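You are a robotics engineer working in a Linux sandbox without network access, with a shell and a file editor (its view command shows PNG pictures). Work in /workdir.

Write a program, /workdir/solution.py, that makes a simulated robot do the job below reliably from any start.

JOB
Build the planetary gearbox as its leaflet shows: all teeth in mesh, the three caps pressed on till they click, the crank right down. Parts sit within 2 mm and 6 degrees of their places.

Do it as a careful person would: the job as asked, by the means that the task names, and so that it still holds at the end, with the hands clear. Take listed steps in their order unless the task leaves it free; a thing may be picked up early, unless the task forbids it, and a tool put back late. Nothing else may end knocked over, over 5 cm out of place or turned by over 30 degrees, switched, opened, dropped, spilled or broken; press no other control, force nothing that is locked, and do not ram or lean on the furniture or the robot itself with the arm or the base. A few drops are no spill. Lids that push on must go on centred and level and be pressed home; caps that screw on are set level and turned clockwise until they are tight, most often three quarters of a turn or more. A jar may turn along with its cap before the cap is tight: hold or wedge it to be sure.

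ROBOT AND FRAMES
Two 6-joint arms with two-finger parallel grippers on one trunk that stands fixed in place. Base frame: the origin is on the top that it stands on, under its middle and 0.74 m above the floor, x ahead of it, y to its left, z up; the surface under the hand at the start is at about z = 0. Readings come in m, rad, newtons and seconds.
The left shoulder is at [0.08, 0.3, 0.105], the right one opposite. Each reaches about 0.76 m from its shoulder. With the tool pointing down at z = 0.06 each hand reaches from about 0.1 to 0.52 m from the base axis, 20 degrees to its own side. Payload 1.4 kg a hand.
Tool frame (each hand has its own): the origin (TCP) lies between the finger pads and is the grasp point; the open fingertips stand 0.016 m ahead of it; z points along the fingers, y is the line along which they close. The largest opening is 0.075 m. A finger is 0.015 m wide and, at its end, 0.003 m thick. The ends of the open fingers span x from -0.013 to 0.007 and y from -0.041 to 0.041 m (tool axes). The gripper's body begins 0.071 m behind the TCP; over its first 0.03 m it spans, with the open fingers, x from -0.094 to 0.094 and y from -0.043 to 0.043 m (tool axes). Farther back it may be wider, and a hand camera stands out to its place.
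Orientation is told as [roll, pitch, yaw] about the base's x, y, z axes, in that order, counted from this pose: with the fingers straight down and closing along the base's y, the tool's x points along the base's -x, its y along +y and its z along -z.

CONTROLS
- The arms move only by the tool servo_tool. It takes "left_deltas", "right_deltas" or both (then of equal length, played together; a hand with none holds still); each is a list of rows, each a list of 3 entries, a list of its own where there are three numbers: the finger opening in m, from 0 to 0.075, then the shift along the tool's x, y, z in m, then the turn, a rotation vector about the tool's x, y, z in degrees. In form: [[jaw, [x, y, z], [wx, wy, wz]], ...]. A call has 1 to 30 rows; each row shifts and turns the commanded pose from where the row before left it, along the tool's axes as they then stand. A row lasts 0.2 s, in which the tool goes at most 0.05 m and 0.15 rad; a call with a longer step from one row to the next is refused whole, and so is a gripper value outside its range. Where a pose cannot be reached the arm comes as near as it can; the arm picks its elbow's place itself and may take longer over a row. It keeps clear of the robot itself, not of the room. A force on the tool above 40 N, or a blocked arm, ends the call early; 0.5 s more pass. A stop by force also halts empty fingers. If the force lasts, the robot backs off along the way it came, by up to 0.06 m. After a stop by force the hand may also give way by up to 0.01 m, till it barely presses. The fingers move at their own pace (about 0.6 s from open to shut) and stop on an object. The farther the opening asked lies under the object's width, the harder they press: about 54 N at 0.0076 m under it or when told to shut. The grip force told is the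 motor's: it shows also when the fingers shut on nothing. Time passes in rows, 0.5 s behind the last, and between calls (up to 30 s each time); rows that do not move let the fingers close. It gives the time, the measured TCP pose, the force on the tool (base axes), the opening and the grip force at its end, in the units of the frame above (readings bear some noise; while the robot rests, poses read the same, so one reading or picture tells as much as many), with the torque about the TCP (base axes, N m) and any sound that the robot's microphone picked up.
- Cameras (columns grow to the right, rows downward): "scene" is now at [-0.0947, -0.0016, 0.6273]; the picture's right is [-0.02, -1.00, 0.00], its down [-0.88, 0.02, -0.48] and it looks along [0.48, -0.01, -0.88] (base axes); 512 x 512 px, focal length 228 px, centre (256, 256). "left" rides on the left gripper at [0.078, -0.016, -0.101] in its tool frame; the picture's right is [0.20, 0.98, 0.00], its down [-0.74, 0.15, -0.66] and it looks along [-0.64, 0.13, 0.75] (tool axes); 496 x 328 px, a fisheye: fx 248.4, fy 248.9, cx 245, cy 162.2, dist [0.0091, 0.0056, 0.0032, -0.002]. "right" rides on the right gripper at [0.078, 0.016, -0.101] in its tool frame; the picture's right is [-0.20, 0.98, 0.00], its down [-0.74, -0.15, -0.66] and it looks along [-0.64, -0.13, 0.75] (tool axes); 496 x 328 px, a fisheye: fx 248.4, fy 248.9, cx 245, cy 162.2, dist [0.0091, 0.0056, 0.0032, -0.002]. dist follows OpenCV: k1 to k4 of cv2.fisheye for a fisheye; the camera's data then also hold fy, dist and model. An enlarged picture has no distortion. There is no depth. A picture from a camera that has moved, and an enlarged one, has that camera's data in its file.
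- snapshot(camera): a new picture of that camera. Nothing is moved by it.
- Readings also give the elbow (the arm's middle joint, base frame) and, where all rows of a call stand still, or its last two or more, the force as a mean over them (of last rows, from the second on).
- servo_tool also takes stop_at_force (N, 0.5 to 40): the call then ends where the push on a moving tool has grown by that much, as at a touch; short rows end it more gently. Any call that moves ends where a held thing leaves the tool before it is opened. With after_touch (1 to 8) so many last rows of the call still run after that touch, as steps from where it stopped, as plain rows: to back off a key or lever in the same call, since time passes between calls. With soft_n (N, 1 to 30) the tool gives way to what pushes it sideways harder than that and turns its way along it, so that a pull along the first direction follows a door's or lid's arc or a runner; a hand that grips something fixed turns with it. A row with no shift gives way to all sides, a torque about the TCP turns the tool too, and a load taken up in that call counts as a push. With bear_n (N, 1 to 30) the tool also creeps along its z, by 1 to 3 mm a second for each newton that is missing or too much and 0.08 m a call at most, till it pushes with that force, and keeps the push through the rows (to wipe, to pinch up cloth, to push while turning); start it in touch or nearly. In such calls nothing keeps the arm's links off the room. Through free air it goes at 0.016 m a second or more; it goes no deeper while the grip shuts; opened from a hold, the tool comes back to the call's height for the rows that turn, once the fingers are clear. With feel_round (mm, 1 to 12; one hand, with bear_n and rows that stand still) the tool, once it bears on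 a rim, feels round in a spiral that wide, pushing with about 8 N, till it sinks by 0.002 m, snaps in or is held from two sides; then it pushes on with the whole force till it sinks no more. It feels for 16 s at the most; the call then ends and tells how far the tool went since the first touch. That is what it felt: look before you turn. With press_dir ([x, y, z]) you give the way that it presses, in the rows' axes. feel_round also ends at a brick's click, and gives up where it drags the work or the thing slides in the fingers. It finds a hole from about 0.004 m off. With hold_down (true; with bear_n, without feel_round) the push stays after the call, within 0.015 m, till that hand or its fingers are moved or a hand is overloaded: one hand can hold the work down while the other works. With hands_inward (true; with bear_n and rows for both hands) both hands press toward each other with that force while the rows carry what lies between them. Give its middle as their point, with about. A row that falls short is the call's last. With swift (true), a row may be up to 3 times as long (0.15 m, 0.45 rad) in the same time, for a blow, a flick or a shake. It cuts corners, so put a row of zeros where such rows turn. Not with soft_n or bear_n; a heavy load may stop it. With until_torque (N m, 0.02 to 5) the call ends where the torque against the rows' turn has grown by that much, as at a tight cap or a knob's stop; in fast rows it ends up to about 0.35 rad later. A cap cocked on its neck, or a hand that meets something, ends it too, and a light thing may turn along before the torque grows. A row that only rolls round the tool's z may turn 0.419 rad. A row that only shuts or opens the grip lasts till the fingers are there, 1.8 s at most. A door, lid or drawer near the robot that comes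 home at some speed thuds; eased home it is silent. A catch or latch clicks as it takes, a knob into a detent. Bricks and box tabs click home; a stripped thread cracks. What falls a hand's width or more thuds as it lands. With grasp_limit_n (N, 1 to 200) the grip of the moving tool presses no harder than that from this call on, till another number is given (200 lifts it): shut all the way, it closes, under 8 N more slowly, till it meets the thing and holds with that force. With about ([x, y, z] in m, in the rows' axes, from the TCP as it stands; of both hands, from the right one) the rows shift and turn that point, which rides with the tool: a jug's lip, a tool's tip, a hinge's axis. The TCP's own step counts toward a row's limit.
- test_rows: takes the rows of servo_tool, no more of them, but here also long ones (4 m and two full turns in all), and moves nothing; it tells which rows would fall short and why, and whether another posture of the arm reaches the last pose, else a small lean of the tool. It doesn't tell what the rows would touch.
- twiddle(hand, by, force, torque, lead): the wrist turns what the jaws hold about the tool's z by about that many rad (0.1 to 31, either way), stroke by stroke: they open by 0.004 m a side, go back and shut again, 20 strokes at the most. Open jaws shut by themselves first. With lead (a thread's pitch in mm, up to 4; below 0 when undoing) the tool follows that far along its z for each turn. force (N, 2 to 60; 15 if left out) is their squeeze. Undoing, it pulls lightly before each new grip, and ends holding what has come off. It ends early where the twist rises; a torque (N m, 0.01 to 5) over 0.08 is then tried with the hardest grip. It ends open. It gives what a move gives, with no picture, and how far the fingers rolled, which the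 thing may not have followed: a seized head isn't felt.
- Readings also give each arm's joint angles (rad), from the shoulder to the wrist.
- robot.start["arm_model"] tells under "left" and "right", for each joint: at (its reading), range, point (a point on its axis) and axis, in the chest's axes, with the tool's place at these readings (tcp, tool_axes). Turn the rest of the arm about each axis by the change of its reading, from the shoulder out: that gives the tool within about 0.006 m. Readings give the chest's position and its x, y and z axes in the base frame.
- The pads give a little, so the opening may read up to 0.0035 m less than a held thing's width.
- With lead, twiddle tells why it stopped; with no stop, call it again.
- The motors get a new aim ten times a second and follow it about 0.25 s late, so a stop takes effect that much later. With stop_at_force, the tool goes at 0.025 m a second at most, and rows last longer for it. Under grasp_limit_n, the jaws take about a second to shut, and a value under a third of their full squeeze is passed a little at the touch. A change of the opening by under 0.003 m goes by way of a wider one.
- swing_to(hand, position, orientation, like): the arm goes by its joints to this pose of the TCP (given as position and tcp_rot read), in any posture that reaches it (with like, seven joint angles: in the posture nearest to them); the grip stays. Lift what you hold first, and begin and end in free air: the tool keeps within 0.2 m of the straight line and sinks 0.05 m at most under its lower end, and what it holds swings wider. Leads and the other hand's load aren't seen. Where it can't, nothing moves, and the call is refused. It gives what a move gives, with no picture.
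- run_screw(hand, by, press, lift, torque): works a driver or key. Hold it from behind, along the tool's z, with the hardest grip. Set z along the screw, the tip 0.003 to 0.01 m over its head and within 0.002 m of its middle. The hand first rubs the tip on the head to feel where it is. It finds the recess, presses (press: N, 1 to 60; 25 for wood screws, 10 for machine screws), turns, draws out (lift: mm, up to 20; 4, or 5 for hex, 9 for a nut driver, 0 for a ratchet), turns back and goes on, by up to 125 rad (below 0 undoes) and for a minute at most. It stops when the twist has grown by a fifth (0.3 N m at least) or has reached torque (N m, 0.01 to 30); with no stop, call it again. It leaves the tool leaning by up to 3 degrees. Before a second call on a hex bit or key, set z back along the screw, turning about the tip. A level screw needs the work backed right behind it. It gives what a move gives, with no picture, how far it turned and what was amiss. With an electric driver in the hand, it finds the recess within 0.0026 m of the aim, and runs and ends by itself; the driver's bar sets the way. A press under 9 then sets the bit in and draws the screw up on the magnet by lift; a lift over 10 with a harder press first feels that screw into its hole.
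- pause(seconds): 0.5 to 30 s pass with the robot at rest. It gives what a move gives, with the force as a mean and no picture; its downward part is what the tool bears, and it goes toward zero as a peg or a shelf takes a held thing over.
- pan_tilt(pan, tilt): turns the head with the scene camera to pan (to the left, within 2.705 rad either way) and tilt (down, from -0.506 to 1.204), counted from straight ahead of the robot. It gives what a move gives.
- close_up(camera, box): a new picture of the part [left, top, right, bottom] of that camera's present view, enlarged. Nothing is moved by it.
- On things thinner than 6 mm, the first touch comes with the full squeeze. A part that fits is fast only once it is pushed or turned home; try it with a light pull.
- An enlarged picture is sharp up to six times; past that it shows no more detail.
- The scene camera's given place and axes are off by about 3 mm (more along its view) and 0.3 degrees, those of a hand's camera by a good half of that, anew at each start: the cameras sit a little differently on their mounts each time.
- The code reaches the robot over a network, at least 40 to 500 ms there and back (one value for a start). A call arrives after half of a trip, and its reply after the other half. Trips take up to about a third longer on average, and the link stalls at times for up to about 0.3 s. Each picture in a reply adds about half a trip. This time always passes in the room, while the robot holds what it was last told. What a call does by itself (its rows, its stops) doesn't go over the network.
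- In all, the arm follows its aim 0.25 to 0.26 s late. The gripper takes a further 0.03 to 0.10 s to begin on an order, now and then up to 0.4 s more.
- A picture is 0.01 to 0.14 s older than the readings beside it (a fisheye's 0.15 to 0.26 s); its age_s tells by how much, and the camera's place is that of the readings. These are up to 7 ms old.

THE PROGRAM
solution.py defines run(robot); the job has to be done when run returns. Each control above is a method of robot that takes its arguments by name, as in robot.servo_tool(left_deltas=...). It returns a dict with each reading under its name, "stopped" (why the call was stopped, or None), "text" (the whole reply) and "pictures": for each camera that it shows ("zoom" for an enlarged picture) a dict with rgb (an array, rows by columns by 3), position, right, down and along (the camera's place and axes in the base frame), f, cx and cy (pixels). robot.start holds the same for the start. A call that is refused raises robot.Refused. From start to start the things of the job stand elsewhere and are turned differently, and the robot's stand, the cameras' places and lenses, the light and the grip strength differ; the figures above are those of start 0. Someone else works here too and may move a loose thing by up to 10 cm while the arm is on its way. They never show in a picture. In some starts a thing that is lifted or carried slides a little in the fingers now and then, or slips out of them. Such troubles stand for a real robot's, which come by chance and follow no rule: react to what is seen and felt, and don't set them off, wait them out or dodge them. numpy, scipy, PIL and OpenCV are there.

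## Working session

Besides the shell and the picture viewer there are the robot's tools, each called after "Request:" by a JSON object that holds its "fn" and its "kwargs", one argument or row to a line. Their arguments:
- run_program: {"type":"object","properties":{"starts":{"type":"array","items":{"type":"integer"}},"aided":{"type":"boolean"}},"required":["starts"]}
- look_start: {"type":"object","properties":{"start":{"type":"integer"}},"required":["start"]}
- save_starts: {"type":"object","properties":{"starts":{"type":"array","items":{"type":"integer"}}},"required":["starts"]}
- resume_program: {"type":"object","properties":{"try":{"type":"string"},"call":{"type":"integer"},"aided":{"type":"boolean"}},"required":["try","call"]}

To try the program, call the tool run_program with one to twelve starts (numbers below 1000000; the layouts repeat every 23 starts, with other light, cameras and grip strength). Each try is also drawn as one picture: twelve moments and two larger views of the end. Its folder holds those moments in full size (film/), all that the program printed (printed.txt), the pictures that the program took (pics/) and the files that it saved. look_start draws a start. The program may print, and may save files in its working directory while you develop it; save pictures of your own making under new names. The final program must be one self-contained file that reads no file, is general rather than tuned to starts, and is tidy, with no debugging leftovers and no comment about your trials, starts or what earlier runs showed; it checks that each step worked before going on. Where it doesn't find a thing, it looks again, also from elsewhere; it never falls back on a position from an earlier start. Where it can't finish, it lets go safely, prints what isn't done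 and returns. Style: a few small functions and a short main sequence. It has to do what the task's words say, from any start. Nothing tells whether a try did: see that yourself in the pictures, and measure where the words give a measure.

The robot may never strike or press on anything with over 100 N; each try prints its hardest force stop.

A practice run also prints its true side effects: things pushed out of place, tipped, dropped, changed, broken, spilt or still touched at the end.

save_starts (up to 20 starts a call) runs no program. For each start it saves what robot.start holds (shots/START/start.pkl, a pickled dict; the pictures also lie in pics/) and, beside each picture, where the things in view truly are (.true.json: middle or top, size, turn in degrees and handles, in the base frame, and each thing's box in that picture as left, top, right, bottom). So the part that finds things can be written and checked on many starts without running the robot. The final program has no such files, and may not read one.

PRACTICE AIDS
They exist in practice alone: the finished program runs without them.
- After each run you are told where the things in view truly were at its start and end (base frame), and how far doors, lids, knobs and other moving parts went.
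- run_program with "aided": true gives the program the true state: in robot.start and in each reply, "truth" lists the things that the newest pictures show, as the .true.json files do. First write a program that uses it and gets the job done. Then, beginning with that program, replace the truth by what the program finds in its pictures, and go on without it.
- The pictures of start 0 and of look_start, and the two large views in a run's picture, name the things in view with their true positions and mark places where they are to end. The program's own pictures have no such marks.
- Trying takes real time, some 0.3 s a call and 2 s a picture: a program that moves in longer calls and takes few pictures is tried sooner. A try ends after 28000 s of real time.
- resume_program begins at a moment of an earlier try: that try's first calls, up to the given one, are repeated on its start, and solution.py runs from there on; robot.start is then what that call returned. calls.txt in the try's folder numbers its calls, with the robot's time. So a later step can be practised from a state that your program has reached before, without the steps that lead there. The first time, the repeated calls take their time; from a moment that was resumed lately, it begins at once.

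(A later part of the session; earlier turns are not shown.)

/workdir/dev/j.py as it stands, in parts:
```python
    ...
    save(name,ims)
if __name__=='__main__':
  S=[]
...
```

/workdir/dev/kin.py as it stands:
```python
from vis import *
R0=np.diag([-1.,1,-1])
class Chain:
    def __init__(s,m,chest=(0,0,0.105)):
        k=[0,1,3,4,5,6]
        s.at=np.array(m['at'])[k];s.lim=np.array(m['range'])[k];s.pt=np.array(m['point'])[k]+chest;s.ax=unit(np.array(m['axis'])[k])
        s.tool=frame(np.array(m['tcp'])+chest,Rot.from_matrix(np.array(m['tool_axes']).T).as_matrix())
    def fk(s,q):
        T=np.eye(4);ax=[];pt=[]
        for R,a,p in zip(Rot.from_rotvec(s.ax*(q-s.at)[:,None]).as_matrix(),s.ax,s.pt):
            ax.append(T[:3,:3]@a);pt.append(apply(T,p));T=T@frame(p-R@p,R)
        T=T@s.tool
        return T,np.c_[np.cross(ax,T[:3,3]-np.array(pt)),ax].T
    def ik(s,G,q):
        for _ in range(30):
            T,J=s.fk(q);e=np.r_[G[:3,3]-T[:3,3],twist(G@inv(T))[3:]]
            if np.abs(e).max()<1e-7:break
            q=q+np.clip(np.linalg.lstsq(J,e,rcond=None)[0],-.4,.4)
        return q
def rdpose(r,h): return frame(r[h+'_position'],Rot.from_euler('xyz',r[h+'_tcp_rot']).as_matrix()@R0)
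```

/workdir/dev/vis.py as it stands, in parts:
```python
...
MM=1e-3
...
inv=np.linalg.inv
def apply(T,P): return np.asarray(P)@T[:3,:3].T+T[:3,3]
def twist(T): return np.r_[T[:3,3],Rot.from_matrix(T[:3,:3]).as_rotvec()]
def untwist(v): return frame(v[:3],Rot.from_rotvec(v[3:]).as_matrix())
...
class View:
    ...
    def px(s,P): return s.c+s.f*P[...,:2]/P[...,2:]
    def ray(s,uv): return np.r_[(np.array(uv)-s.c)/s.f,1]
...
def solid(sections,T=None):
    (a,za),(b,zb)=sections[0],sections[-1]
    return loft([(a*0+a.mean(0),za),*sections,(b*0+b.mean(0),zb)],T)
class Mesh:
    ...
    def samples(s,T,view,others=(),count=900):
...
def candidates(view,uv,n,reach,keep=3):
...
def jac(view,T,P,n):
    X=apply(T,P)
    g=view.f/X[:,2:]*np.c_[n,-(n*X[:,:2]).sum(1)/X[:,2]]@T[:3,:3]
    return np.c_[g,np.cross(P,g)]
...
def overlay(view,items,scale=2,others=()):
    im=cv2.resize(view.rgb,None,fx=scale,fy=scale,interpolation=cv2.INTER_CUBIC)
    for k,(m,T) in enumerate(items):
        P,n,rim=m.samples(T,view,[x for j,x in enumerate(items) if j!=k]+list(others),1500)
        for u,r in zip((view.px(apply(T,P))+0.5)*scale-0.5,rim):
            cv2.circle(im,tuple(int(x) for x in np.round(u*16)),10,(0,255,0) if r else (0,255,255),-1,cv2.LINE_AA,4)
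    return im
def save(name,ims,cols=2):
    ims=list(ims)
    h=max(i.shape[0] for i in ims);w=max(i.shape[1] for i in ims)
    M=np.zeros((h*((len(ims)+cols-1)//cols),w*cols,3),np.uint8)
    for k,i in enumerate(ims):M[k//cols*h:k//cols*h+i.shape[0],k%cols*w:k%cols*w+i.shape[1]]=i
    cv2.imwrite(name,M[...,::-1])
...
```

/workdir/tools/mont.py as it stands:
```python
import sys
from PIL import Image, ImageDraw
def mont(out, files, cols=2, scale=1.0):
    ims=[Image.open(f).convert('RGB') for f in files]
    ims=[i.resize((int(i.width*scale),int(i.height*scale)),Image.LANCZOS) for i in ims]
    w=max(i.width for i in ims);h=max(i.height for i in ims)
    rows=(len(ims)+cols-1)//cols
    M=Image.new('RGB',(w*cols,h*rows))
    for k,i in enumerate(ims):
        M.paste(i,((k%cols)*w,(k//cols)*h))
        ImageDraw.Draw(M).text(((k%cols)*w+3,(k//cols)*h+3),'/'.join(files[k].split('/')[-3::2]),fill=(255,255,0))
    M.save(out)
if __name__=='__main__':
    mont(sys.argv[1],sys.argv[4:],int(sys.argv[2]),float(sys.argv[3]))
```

View /workdir/tmp/a.png

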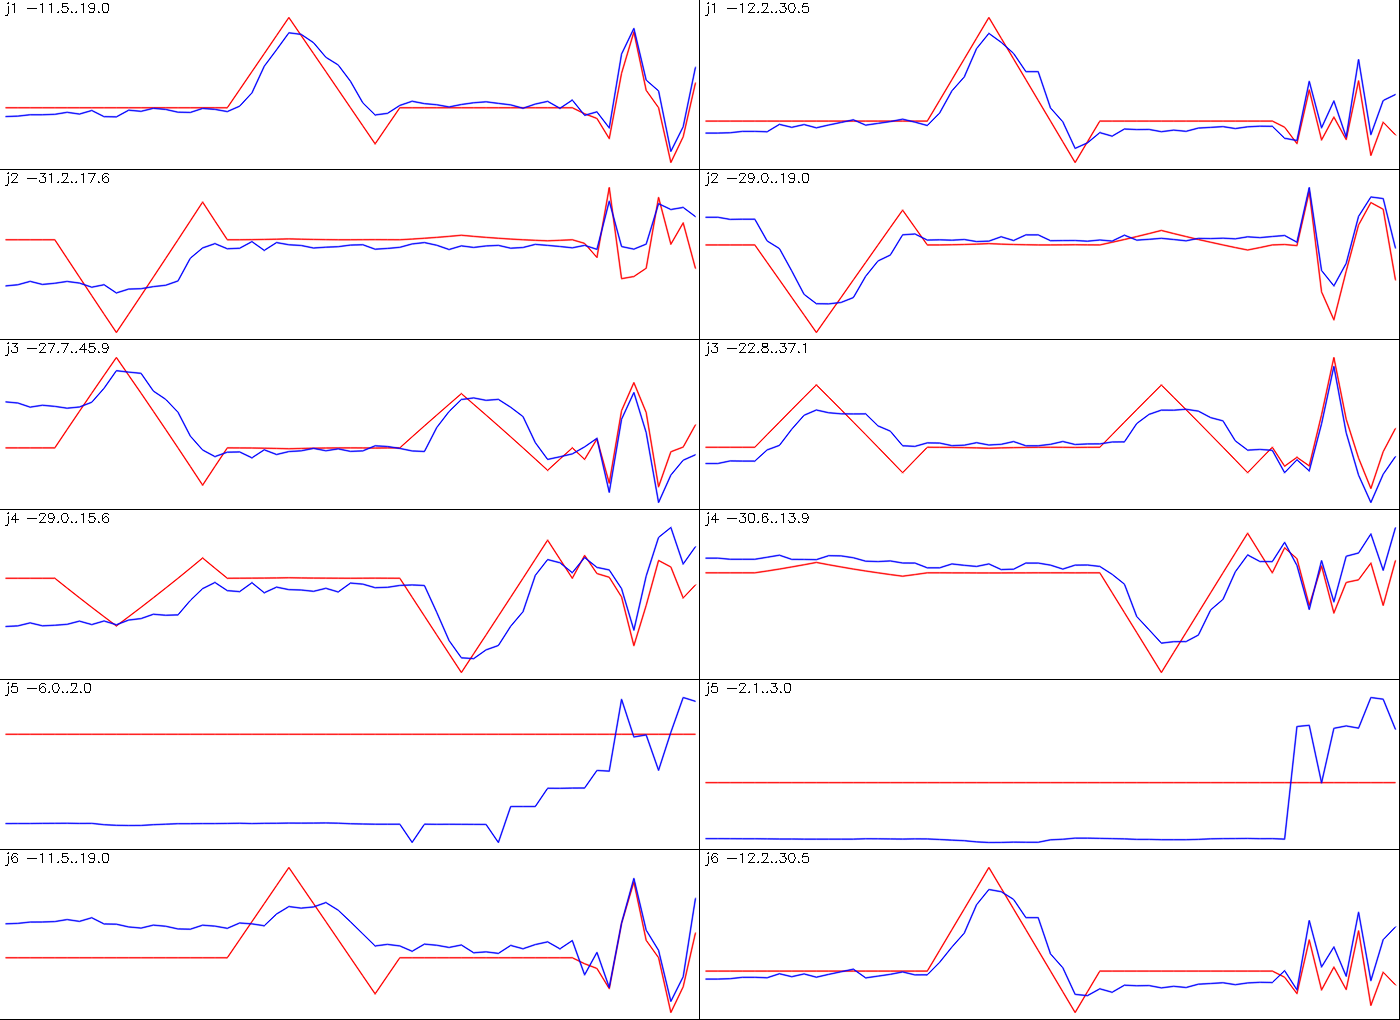

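```bash
cd /workdir
cat > solution.py <<'EOF'
import numpy as np, time, pickle, os, cv2
from scipy.spatial.transform import Rotation as Rot
R0=np.diag([-1.,1,-1])
def pose(r,h):
    return np.array(r[h+'_position']), Rot.from_euler('xyz',r[h+'_tcp_rot']).as_matrix()@R0
def proj(pic,P):
    v=np.array([pic['right'],pic['down'],pic['along']])@(np.array(P)-pic['position'])
    return np.array([pic['cx']+pic['f']*v[0]/v[2],pic['cy']+pic['f']*v[1]/v[2]])
def run(robot):
    cmd={h:list(pose(robot.start,h)) for h in('left','right')}
    log=[];last={}
    def go(h,p1,R1,jaw=0.075,still=0,**k):
        p,R=cmd[h];p1=np.array(p1)
        w=Rot.from_matrix(R.T@R1).as_rotvec()
        n=int(max(1,np.ceil(np.linalg.norm(p1-p)/0.03),np.ceil(np.linalg.norm(w)/0.12)))
        rows=[]
        for i in range(n):
            Ri=R@Rot.from_rotvec(w*i/n).as_matrix()
            rows.append([jaw,(Ri.T@(p1-p)/n).tolist(),np.degrees(w/n).tolist()])
        rows+=[[jaw,[0,0,0],[0,0,0]]]*(still+2)
        r=robot.servo_tool(**{h+'_deltas':rows},**k)
        cmd[h]=[p1,R1];last.update(r)
        if r['stopped']:print(r['stopped'])
        return r
    def shot(tag,cam,box):
        r=robot.close_up(camera=cam,box=[float(b) for b in box])
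        log.append((tag,cam,box,r['pictures']['zoom'],{k:v for k,v in last.items() if k not in('truth','pictures','text')}))
    sc=robot.start['pictures']['scene']
    P=np.array([0.27,-0.05,0.13])
    for pitch,spin,jaw in((0,0,0.075),(0,0,0.04),(0,0,0.015),(-55,0,0.075),(-55,-50,0.075),(-55,-95,0.075),(-55,50,0.05),(-55,95,0.075)):
        R=Rot.from_euler('ZYZ',[50,pitch,spin],degrees=True).as_matrix()@R0
        go('right',P,R,jaw,3)
        c=proj(sc,P-R[:,2]*0.02);shot('s','scene',[*(c-35),*(c+35)])
        if pitch==0:shot('h','right',[150,60,370,280])
    r=go('right',P,Rot.from_euler('ZYZ',[50,0,0],degrees=True).as_matrix()@R0)
    r=go('right',P+[0,0,0.1],Rot.from_euler('ZYZ',[50,0,0],degrees=True).as_matrix()@R0)
    print({k:v for k,v in r.items() if k not in('truth','pictures','text') and not k.startswith('left')})
    pickle.dump(log,open('log.pkl','wb'))
EOF
python3 -c "
import pickle,json,glob,numpy as np
for s in (0,4,9):
    d=pickle.load(open(f'shots/{s}/start.pkl','rb'));print(d['arm_model']['right']['point'][:2],d['arm_model']['right']['range'])
S=set()
for f in glob.glob('shots/*/pics/*.true.json'):
    for t in json.load(open(f))['things']:
        if 'leaflet' in t['name']:S.add((int(f.split('/')[1]),t['name'],str(t['centre']),str(t['size']),t['yaw']))
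for s in sorted(S):print(s)
"
```

```text
[[0.06, -0.3, -0.0409], [0.08, -0.2998, 0.0]] [[-2.58309, 3.01942], [-1.53589, 2.05949], [0.0, 0.0], [0.03491, 3.05433], [-1.53589, 1.53589], [0.03491, 3.10669], [-2.05949, 2.05949]]
[[0.06, -0.3, -0.0409], [0.08, -0.2998, 0.0]] [[-2.58309, 3.01942], [-1.53589, 2.05949], [0.0, 0.0], [0.03491, 3.05433], [-1.53589, 1.53589], [0.03491, 3.10669], [-2.05949, 2.05949]]
[[0.06, -0.3, -0.0409], [0.08, -0.2998, 0.0]] [[-2.58309, 3.01942], [-1.53589, 2.05949], [0.0, 0.0], [0.03491, 3.05433], [-1.53589, 1.53589], [0.03491, 3.10669], [-2.05949, 2.05949]]
(2, 'printhead leaflet', '[0.559, 0.31, 0.133]', '[0.42, 0.193, 0.265]', -90.0)
(3, 'printhead leaflet', '[0.559, 0.31, 0.133]', '[0.42, 0.193, 0.265]', -90.0)
(4, 'printhead leaflet', '[0.559, 0.31, 0.133]', '[0.42, 0.193, 0.265]', -90.0)
(6, 'printhead leaflet', '[0.559, 0.31, 0.133]', '[0.42, 0.193, 0.265]', -90.0)
(7, 'printhead leaflet', '[0.559, 0.31, 0.133]', '[0.42, 0.193, 0.265]', -90.0)
(8, 'printhead leaflet', '[0.559, 0.31, 0.133]', '[0.42, 0.193, 0.265]', -90.0)
```

Request:
{"fn": "run_program", "kwargs": {
  "starts": [8]
}}

```text
start 8: the program ran to its end; ended at 32 s after 21 calls; force stops 0; side effects: none; picture: runs/006_start8/film.png
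truly, at the start (base frame, m): gearbox base middle [0.293, -0.231, 0.023], turned 0.0 degrees; red-sealed bearing middle [0.155, -0.449, 0.022], turned -94.0 degrees; ring gear middle [0.398, -0.06, 0.007], turned 28.0 degrees; planet gear middle [0.147, -0.167, 0.007], turned 97.0 degrees; planet gear middle [0.232, -0.098, 0.007], turned 106.0 degrees; planet gear middle [0.147, -0.036, 0.007], turned 63.0 degrees; sun gear middle [0.346, -0.356, 0.027], turned 153.0 degrees; three-armed carrier middle [0.286, -0.489, 0.022], turned -86.0 degrees; crank middle [0.445, -0.37, 0.017], turned -174.0 degrees; post cap middle [0.476, -0.314, 0.007], turned -28.0 degrees; post cap middle [0.451, -0.228, 0.007], turned -69.0 degrees; post cap middle [0.413, -0.295, 0.007], turned 41.0 degrees; slatted cowl middle [0.36, 0.285, 0.01], turned -90.0 degrees; cooling fan middle [0.345, 0.385, 0.005], turned -90.0 degrees; printhead leaflet middle [0.559, 0.31, 0.133], turned -90.0 degrees; thumb nut middle [0.33, 0.185, 0.015], turned -90.0 degrees
truly, at the end (base frame, m): gearbox base middle [0.293, -0.231, 0.023], turned 0.0 degrees; red-sealed bearing middle [0.155, -0.449, 0.022], turned -94.0 degrees; ring gear middle [0.398, -0.06, 0.007], turned 28.0 degrees; planet gear middle [0.147, -0.167, 0.007], turned 97.0 degrees; planet gear middle [0.232, -0.098, 0.007], turned 106.0 degrees; planet gear middle [0.147, -0.036, 0.007], turned 63.0 degrees; sun gear middle [0.346, -0.356, 0.027], turned 153.0 degrees; three-armed carrier middle [0.286, -0.489, 0.022], turned -86.0 degrees; crank middle [0.445, -0.37, 0.017], turned -174.0 degrees; post cap middle [0.476, -0.314, 0.007], turned -28.0 degrees; post cap middle [0.451, -0.228, 0.007], turned -69.0 degrees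; post cap middle [0.413, -0.295, 0.007], turned 41.0 degrees; slatted cowl middle [0.36, 0.285, 0.01], turned -90.0 degrees; cooling fan middle [0.345, 0.385, 0.005], turned -90.0 degrees; printhead leaflet middle [0.559, 0.31, 0.133], turned -90.0 degrees; thumb nut middle [0.33, 0.185, 0.015], turned -90.0 degrees
{'stopped': None, 'time': 32.1, 'right_position': [0.2697, -0.0503, 0.159], 'right_tcp_rot': [-0.005, -0.005, 0.881], 'right_wrist_force': [0.1, -0.4, -0.4], 'right_torque': [-0.07, 0.0, 0.02], 'right_finger_gap': 0.0747, 'right_finger_force': 0.0, 'right_joint angles': [0.876, 0.394, 0.0, 1.213, 1.527, 1.576, -0.007], 'right_elbow': [0.138, -0.207, 0.349], 'right hand out of reach, approached as far as the arm can': 'row 2 (row 2: joint 4 at its end (1 is at the shoulder); short by 0.022 m and 0.0 rad)', "right joints allow a turn about the tool's z of": [2.094, -2.094], 'chest position': [0.0001, -0.0, 0.1049], 'chest axes': [[1.0, 0.0, 0.0], [0.0, 1.0, 0.0], [0.0, 0.0, 1.0]], 'head pan, tilt': [-0.424, 0.949]}
```

```bash
cd /workdir; python3 tools/mont.py tmp/a.png 3 1 $(ls runs/006_start8/pics/*zoom.png | sed -n '2p;7,11p')
```

```text
(no output)
```

View /workdir/tmp/a.png

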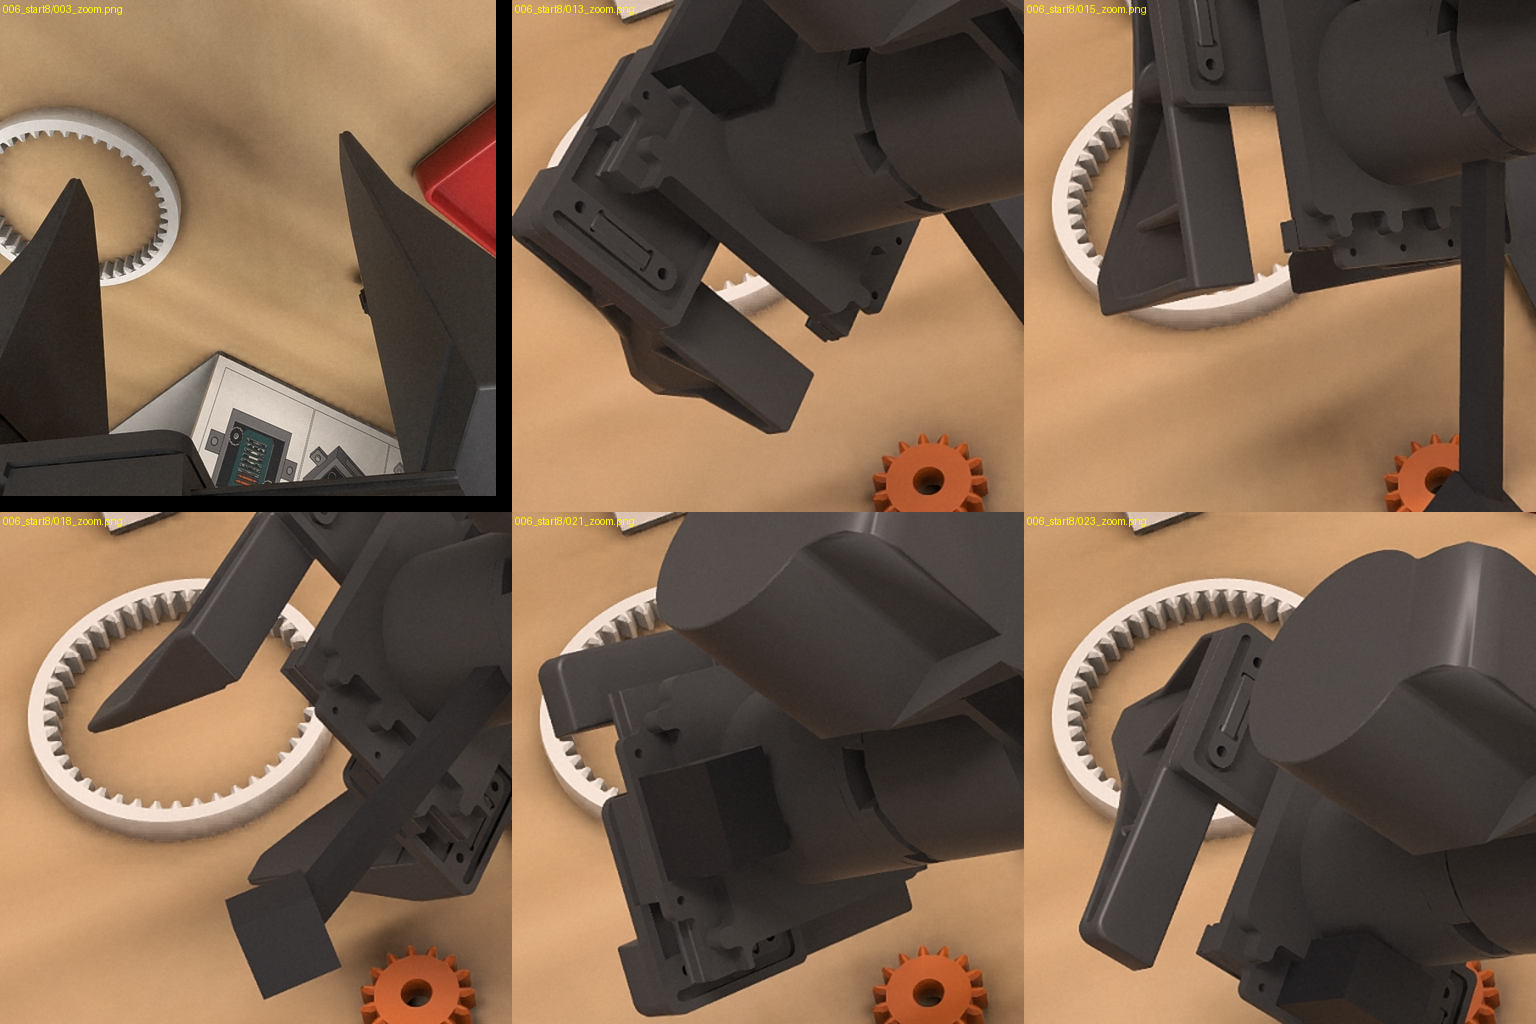

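```bash
cd /workdir; python3 - <<'EOF'
s=open('solution.py').read()
s=s[:s.index("    sc=robot.start")]+'''    P=np.array([0.27,-0.03,0.07])
    go('right',P+[0,0,.03],Rot.from_euler('ZYZ',[50,0,0],degrees=True).as_matrix()@R0)
    go('left',[0.2,0.085,0.10],Rot.from_euler('ZYZ',[-57,-42,0],degrees=True).as_matrix()@R0)
    for spin,jaw in((-20,0.0),(-20,0.075),(20,0.075),(70,0.02),(-60,0.04),(-105,0.02)):
        go('right',P,Rot.from_euler('ZYZ',[50,0,spin],degrees=True).as_matrix()@R0,jaw,3)
        shot('l','left',[130,30,290,190])
        shot('h','right',[150,60,370,280])
    pickle.dump(log,open('log.pkl','wb'))
'''
open('solution.py','w').write(s)
EOF
```

```text
(no output)
```

Request:
{"fn": "run_program", "kwargs": {
  "starts": [7],
  "aided": true
}}

```text
start 7: the program ran to its end; ended at 26 s after 20 calls; force stops 0; side effects: none; picture: runs/007_start7/film.png
truly, at the start (base frame, m): gearbox base middle [0.266, -0.242, 0.023], turned -89.0 degrees; red-sealed bearing middle [0.191, -0.428, 0.022], turned -84.0 degrees; ring gear middle [0.385, -0.048, 0.007], turned 18.0 degrees; planet gear middle [0.152, -0.084, 0.007], turned -161.0 degrees; planet gear middle [0.127, -0.163, 0.007], turned -149.0 degrees; planet gear middle [0.257, -0.047, 0.007], turned -51.0 degrees; sun gear middle [0.257, -0.57, 0.027], turned 35.0 degrees; three-armed carrier middle [0.326, -0.448, 0.022], turned -76.0 degrees; crank middle [0.424, -0.315, 0.017], turned -43.0 degrees; post cap middle [0.445, -0.157, 0.007], turned -106.0 degrees; post cap middle [0.387, -0.236, 0.007], turned 132.0 degrees; post cap middle [0.439, -0.225, 0.007], turned 146.0 degrees; slatted cowl middle [0.36, 0.285, 0.01], turned -90.0 degrees; cooling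 fan middle [0.345, 0.385, 0.005], turned -90.0 degrees; printhead leaflet middle [0.559, 0.31, 0.133], turned -90.0 degrees; thumb nut middle [0.33, 0.185, 0.015], turned -90.0 degrees
truly, at the end (base frame, m): gearbox base middle [0.266, -0.242, 0.023], turned -89.0 degrees; red-sealed bearing middle [0.191, -0.428, 0.022], turned -84.0 degrees; ring gear middle [0.385, -0.048, 0.007], turned 18.0 degrees; planet gear middle [0.152, -0.084, 0.007], turned -161.0 degrees; planet gear middle [0.127, -0.163, 0.007], turned -149.0 degrees; planet gear middle [0.257, -0.047, 0.007], turned -51.0 degrees; sun gear middle [0.257, -0.57, 0.027], turned 35.0 degrees; crank middle [0.424, -0.315, 0.017], turned -43.0 degrees; post cap middle [0.387, -0.236, 0.007], turned 132.0 degrees; reject tray middle [0.22, 0.135, 0.013], turned -90.0 degrees; thumb nut middle [0.33, 0.125, 0.015], turned -90.0 degrees; thumb nut middle [0.33, 0.185, 0.015], turned -90.0 degrees; slatted cowl middle [0.36, 0.285, 0.01], turned -90.0 degrees; cooling fan middle [0.345, 0.385, 0.005], turned -90.0 degrees; burnt hotend middle [0.232, 0.452, 0.024], turned -90.0 degrees; hotend rest middle [0.225, 0.48, 0.012], turned -90.0 degrees
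```

```bash
cd /workdir; python3 - <<'EOF'
import sys;sys.path.insert(0,'dev')
from vis import *
import pickle
L=pickle.load(open('runs/007_start7/log.pkl','rb'))
save('tmp/a.png',[(255*(l[3]['rgb']/255)**0.6).astype(np.uint8) for l in L if l[0]=='l'],3)
EOF
```

```text
(no output)
```

View /workdir/tmp/a.png

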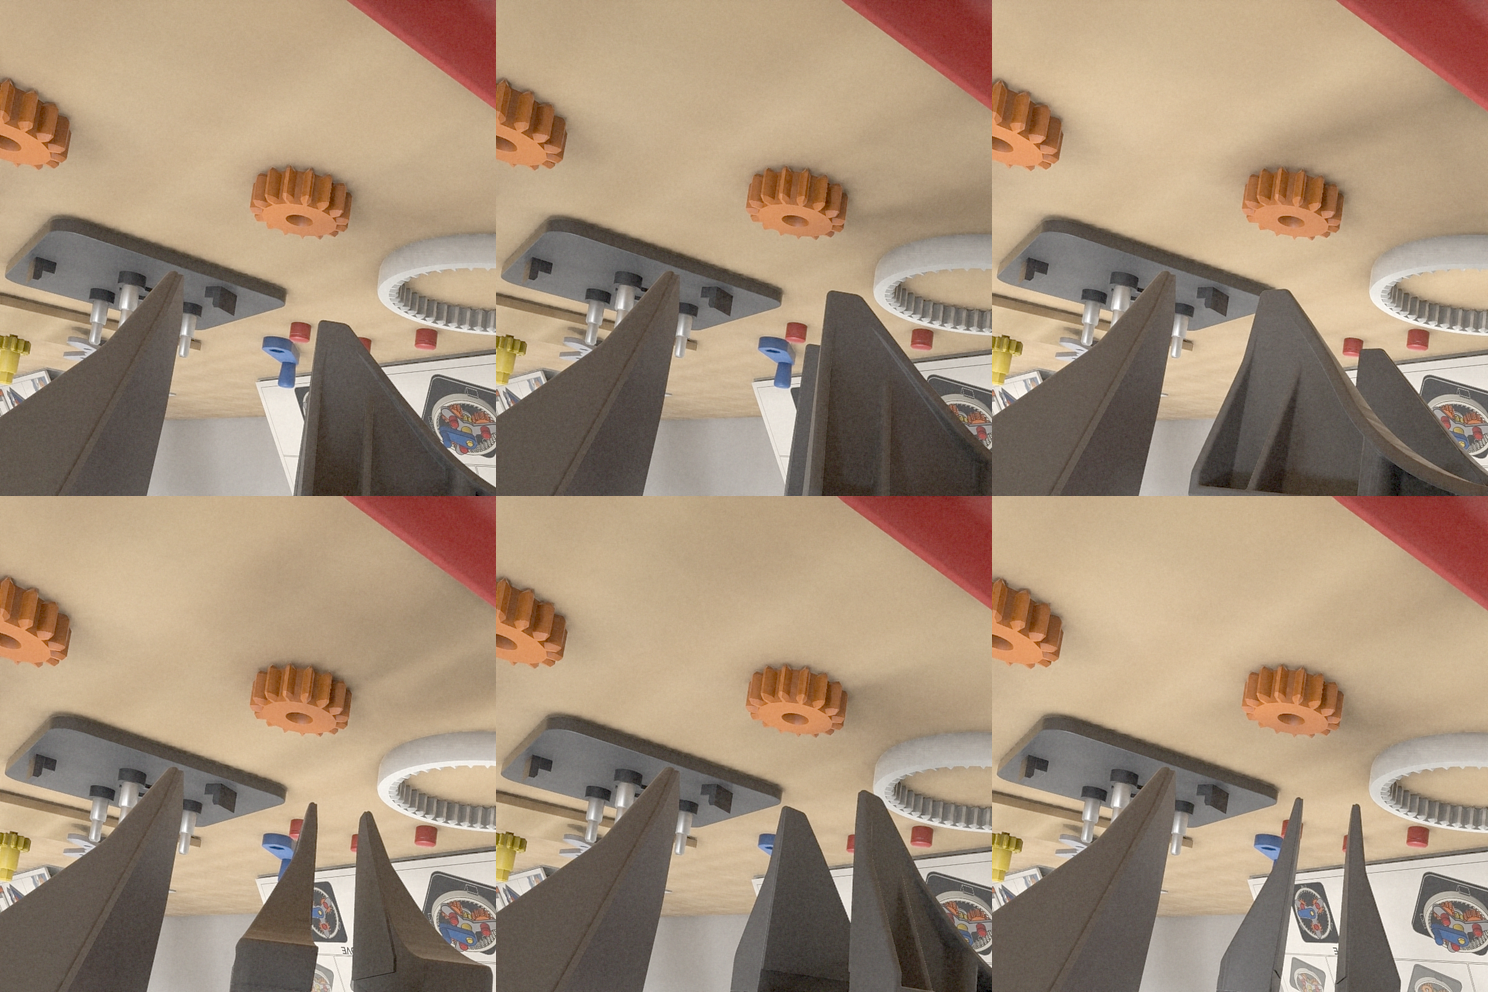

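```bash
cd /workdir; cat > dev/geo_finger.py <<'EOF'
import sys;sys.path.insert(0,'dev')
from kin import *
import pickle
np.set_printoptions(precision=2,suppress=True,linewidth=200)
# z, xfront, xback, inner, outer front, outer back
S0=np.array([[-42,10,-50,1.5,22,14],[-24,8.5,-32,0.7,13,9],[-6,7,-18,0,5.5,5.5],[14.5,5,-5,0,2.6,2.6],[16,4,-3.8,0.2,1.5,1.5]],float)
def fingers(S,gap):
    out=[]
    for s in(1,-1):
        out.append(solid([((np.array([[xb,yi],[xf,yi],[xf,yf],[xb,yb]])+[0,gap*500])[::s]*[1,s],z) for z,xf,xb,yi,yf,yb in S]))
    return Mesh(out)
if __name__=='__main__':
  L=pickle.load(open('runs/007_start7/log.pkl','rb'))
  obs=[];Ts={}
  tips=[(335,321),(350,291),(287,290),(313,307),(293,310),(307,301)]
  for i,l in enumerate(L):
    v=View(l[3]);T=inv(v.pose)@rdpose(l[4],'right');gap=l[4]['right_finger_gap'];print(gap,end=' ')
    key='own' if l[0]=='h' else i
    if l[0]=='l':
        c=[apply(T,[0,s*(gap/2+.001),.016]) for s in(1,-1)]
        c=min(c,key=lambda x:x[2]) if i<6 else min(c,key=lambda x:x[0]/x[2])
        T[:3,3]+=v.ray(tips[i//2])*c[2]-c
    Ts[key]=T;obs.append((v,gap,key))
  T0=dict(Ts);keys=list(Ts);S=S0.copy()
  free=[(i,j) for i in range(5) for j in range(6) if (j>0 or i==2)]
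  for reach in(20,15,12,10,8,8,6,6,4,4,3,3,2,2):
    A_=[];r_=[];w_=[];nf=len(free)
    for v,gap,key in obs:
        m=fingers(S,gap);T=Ts[key]
        P,n,rim=m.samples(T,v);e,t=m.last
        off,st=candidates(v,v.px(apply(T,P)),n,reach,1);r=off[:,0]
        w=rim*(P[:,2]>-0.041)*np.maximum(1-(r/reach)**2,0)**2*(st[:,0]>8)
        J=jac(v,T,P,n);A=np.zeros((len(P),nf+6*len(keys)));k=nf+6*keys.index(key);A[:,k:k+6]=J*[MM,MM,MM,.01,.01,.01]
        for j,f in enumerate(free):
            S2=S.copy();S2[f]+=1;d=fingers(S2,gap).V-m.V
            A[:,j]=((d[e[:,0]]*(1-t)+d[e[:,1]]*t)*J[:,:3]).sum(1)
        A_.append(A);r_.append(r);w_.append(w)
    A=np.vstack(A_);r=np.concatenate(r_);w=np.concatenate(w_)
    pw=np.r_[np.full(nf,3.0),np.concatenate([[30]*3+[1e5]*3 if k=='own' else [1]*3+[20]*3 for k in keys])]
    x0=np.r_[[S0[f]-S[f] for f in free],np.concatenate([twist(inv(Ts[k])@T0[k])/[MM,MM,MM,.01,.01,.01] for k in keys])]
    x=np.linalg.solve(A.T*w@A+np.diag(pw),A.T@(w*r)+pw*x0)
    for j,f in enumerate(free):S[f]+=x[j]
    for i,k in enumerate(keys):Ts[k]=Ts[k]@untwist(x[nf+6*i:nf+6*i+6]*[MM,MM,MM,.01,.01,.01])
  print(np.sqrt((w*r*r).sum()/w.sum()));print(S);print(twist(inv(T0['own'])@Ts['own'])*1e3)
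  save('tmp/a.png',[overlay(obs[i][0],[(fingers(S,obs[i][1]),Ts[obs[i][2]])],1) for i in(0,4,6,1,3,7)],3)
EOF
python3 dev/geo_finger.py
```

```text
0.0 0.0 0.0744 0.0744 0.0744 0.0744 0.02 0.02 0.04 0.04 0.02 0.02 0.4788249219671742
[[-42.     8.17 -49.02   1.55  20.48  11.22]
 [-24.     8.4  -38.92   1.58  12.62   8.1 ]
 [ -8.43   8.39 -24.88   0.51   6.69   7.6 ]
 [ 14.5    8.95  -3.44  -0.29   2.7    2.86]
 [ 16.     4.84  -2.16  -0.01   2.45   1.73]]
[-0.03  3.37 -0.15 -0.01 -0.   -0.  ]
```

View /workdir/tmp/a.png

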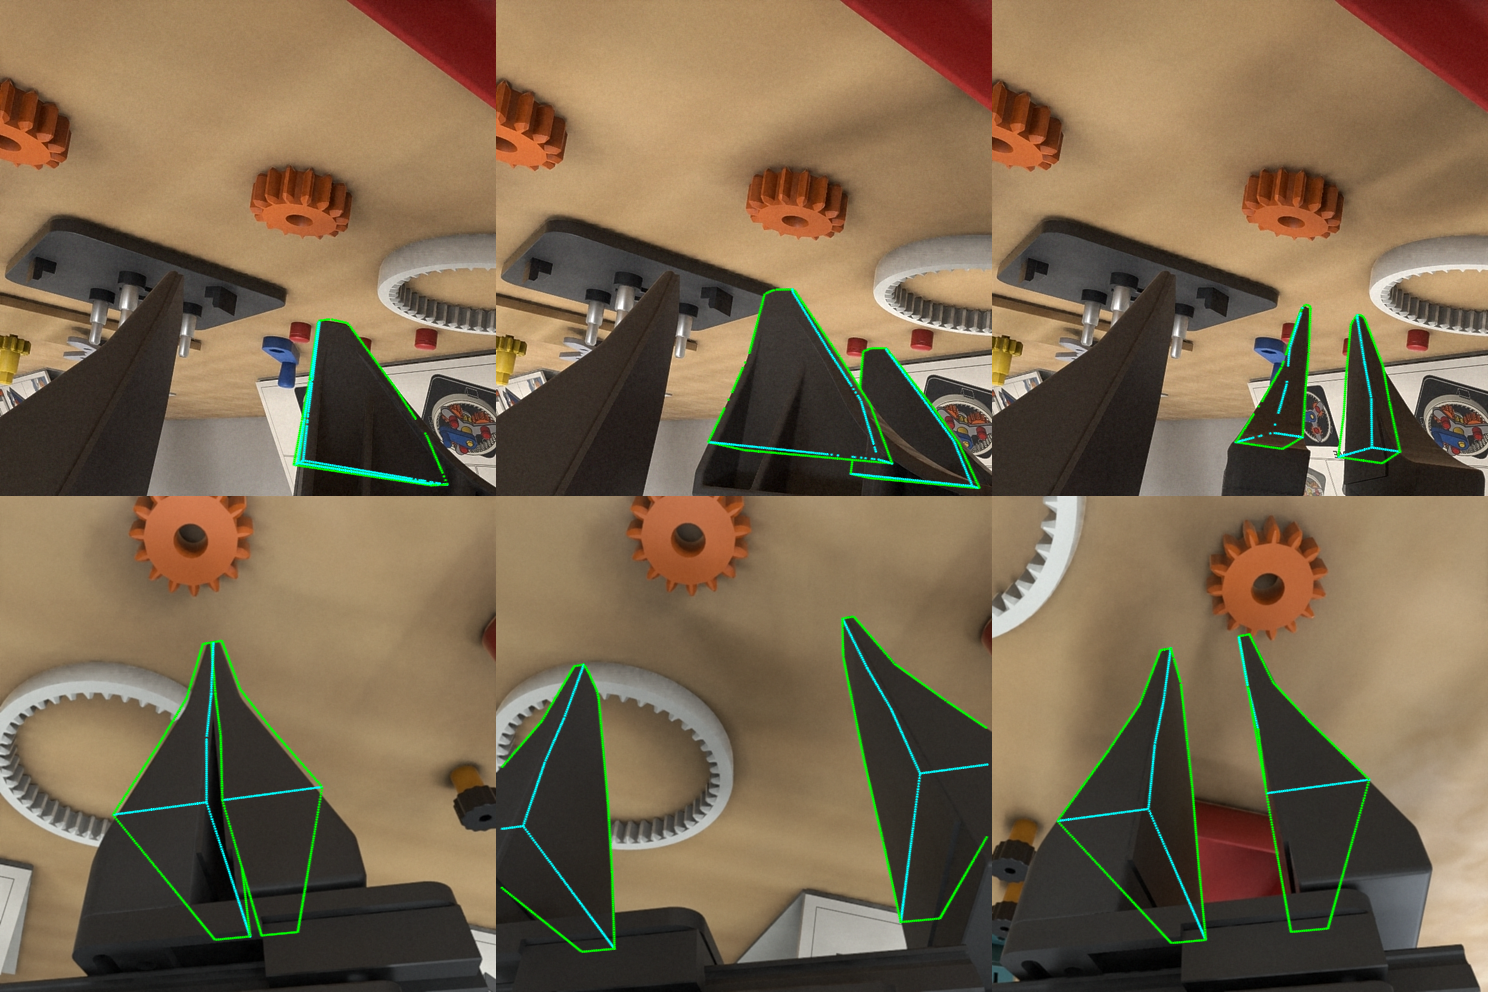

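```bash
cd /workdir; mkdir -p src
cat > src/10_geometry.py <<'EOF'
"""Builds the planetary gearbox of the leaflet, steering each part home by the hand cameras."""
import cv2
import numpy as np
from numpy.linalg import inv, norm
from scipy.spatial.transform import Rotation

MM, DEG, TAU = 1e-3, np.pi / 180, 2 * np.pi
UP = np.array([0.0, 0.0, 1.0])


class Trouble(Exception):
    """A step did not go as planned."""


# ---------------------------------------------------------------- poses (4 x 4 matrices)

def frame(p=(0, 0, 0), R=np.eye(3)):
    T = np.eye(4)
    T[:3, :3], T[:3, 3] = R, p
    return T


def turn(vector):
    return frame(R=cv2.Rodrigues(np.array(vector, float))[0])


def rx(a):
    return turn((a, 0, 0))


def ry(a):
    return turn((0, a, 0))


def rz(a):
    return turn((0, 0, a))


def raised(T, height):
    return frame(height * UP) @ T


def apply(T, points):
    return np.asarray(points) @ T[:3, :3].T + T[:3, 3]


def twist(T):
    return np.r_[T[:3, 3], Rotation.from_matrix(T[:3, :3]).as_rotvec()]


def untwist(v):
    return frame(v[:3]) @ turn(v[3:])


def between(A, B):
    """Shift and turn from A to B, in the outer axes."""
    return np.r_[B[:3, 3] - A[:3, 3], twist(B @ inv(A))[3:]]


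def moved(T, step):
    return frame(T[:3, 3] + step[:3], (turn(step[3:]) @ T)[:3, :3])


def tilt(T):
    return np.arccos(np.clip(T[2, 2], -1, 1))


def yaw(T):
    return np.arctan2(T[1, 0] - T[0, 1], T[0, 0] + T[1, 1])


def wrap(a, period=TAU):
    return (a + period / 2) % period - period / 2


def unit(v):
    return v / (norm(v, axis=-1, keepdims=True) + 1e-18)
EOF
cat > tools/build.sh <<'EOF'
#!/bin/bash
cd /workdir
python3 - "$@" <<'PY'
import glob,sys
core='\n\n'.join(open(f).read() for f in sorted(glob.glob('src/*.py')))
open('core.py','w').write(core)
open('solution.py','w').write('\n\n'.join([core]+[open(f).read() for f in sys.argv[1:]]))
compile(open('solution.py').read(),'solution.py','exec')
PY
EOF
chmod +x tools/build.sh
cat > dev/kin2.py <<'EOF'
# ---------------------------------------------------------------- arm kinematics

UPPER_ARM, FOREARM, FOREARM_BEND, WRIST = 0.264, 0.25224, 0.2402, 0.074
SHOULDER_OUT, SHOULDER_UP = 0.02, 0.105
FINGERS_DOWN = ry(np.pi)
WRIST_TO_TOOL = FINGERS_DOWN @ frame((0.044, 0, 0.166))
LOWEST = np.array([-2.55, -1.5, 0.07, -1.51, -1.5, -2.03])
HIGHEST = np.array([2.55, 2.03, 3.02, 1.525, 1.5, 2.03])


def forward(foot, q):
    """Tool pose for the joint angles heading, shoulder, elbow, wrist pitch, wrist roll and spin."""
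    fore, pitch = q[1] + q[2] - FOREARM_BEND, q[1] + q[2] + q[3] - np.pi
    out = SHOULDER_OUT + UPPER_ARM * np.sin(q[1]) + FOREARM * np.sin(fore) - WRIST * np.sin(pitch)
    up = SHOULDER_UP + UPPER_ARM * np.cos(q[1]) + FOREARM * np.cos(fore) - WRIST * np.cos(pitch)
    return frame(foot) @ rz(q[0]) @ frame((out, 0, up)) @ ry(pitch) @ rx(q[4]) @ rz(q[5]) @ WRIST_TO_TOOL


def backward(foot, T):
    """Joint angles for a tool pose; beyond reach the arm comes out straight."""
    W = T @ inv(WRIST_TO_TOOL)
    x, y, z = W[:3, 3] - foot
    heading = np.arctan2(y, x)
    R = rz(-heading) @ W
    pitch, roll, spin = np.arctan2(R[0, 2], R[2, 2]), -np.arcsin(R[1, 2]), np.arctan2(R[1, 0], R[1, 1])
    out, up = np.hypot(x, y) - SHOULDER_OUT + WRIST * np.sin(pitch), z - SHOULDER_UP + WRIST * np.cos(pitch)
    bend = np.arccos(np.clip((out**2 + up**2 - UPPER_ARM**2 - FOREARM**2) / (2 * UPPER_ARM * FOREARM), -1, 1))
    shoulder = np.arctan2(out, up) - np.arctan2(FOREARM * np.sin(bend), UPPER_ARM + FOREARM * np.cos(bend))
    elbow = bend + FOREARM_BEND
    return np.array([heading, shoulder, elbow, pitch + np.pi - shoulder - elbow, roll, spin])


def read_tool(reply, side):
    R = Rotation.from_euler("xyz", reply[side + "_tcp_rot"]).as_matrix()
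    return frame(reply[side + "_position"], R) @ FINGERS_DOWN
EOF
mv dev/kin2.py src/50_kinematics.py
cat > dev/collect.py <<'EOF'
import pickle
def run(robot):
    foot={'left':np.array([.06,.3,0]),'right':np.array([.06,-.3,0])}
    aim={h:backward(foot[h],read_tool(robot.start,h)) for h in foot}
    log=[];last={}
    def go(h,q,jaw=0.075):
        n=int(np.abs(q-aim[h]).sum()/0.1)+1
        Ts=[forward(foot[h],x) for x in np.linspace(aim[h],q,n+1)];aim[h]=q
        rows=[[jaw,twist(inv(a)@b)[:3].tolist(),(twist(inv(a)@b)[3:]/DEG).tolist()] for a,b in zip(Ts,Ts[1:])]+[[jaw,[0,0,0],[0,0,0]]]
        for i in range(0,len(rows),30):
            r=robot.servo_tool(**{h+'_deltas':rows[i:i+30]});last.update(r)
            if r['stopped'] or 'reach' in r['text']:print(r['text'])
    def shot(tag,cam,box):
        r=robot.close_up(camera=cam,box=[float(b) for b in box])
        log.append((tag,cam,box,r['pictures']['zoom'],{k:v for k,v in last.items() if k not in('truth','pictures','text')},r['truth']))
    for h,s in(('left',1),('right',-1)):
        for jaw in(0.075,0.03):
            go(h,np.array([s*0.9,0.25,1.4,1.45,0,0]),jaw);shot('finger',h,[140,70,350,280])
        go(h,np.array([0.9 if s>0 else -2.3,0.4,1.25,1.45,0,0]))
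    sc=robot.start['pictures']['scene']
    g=np.array([[x,y,0] for x in np.linspace(-.02,.54,15) for y in np.linspace(-.7,.46,30)])
    X=(g-sc['position'])@np.c_[sc['right'],sc['down'],sc['along']];uv=256+sc['f']*X[:,:2]/X[:,2:]
    for i,j in np.unique(np.clip(uv//128,0,3),axis=0):shot('tile','scene',[i*128,j*128,i*128+128,j*128+128])
    pickle.dump(log,open('log.pkl','wb'))
EOF
tools/build.sh dev/collect.py; python3 - <<'EOF'
from core import *
import pickle
np.set_printoptions(precision=4,suppress=True)
L=pickle.load(open('runs/004_start5/log.pkl','rb'))
for h,s in(('left',-1),('right',1)):
    D=[]
    for l in L:
        r=l[4];f=np.array([.06,-.3*s,0]);q=backward(f,read_tool(r,h));j=np.delete(r[h+'_joint angles'],2)
        D.append(q-np.array([s*j[0],j[1],j[2],j[3],s*(np.pi/2-j[4]),-s*j[5]]));assert np.allclose(forward(f,q),read_tool(r,h),atol=1e-6)
    print(np.mean(D,0),np.std(D,0))
EOF
```

```text
[ 0.0003 -0.0005  0.0018 -0.0014 -0.0002 -0.0003] [0.0006 0.0009 0.001  0.0006 0.0006 0.0008]
[-0.0008  0.0002  0.0007 -0.0008  0.0007  0.0004] [0.0009 0.0008 0.0012 0.0009 0.0006 0.0008]
```

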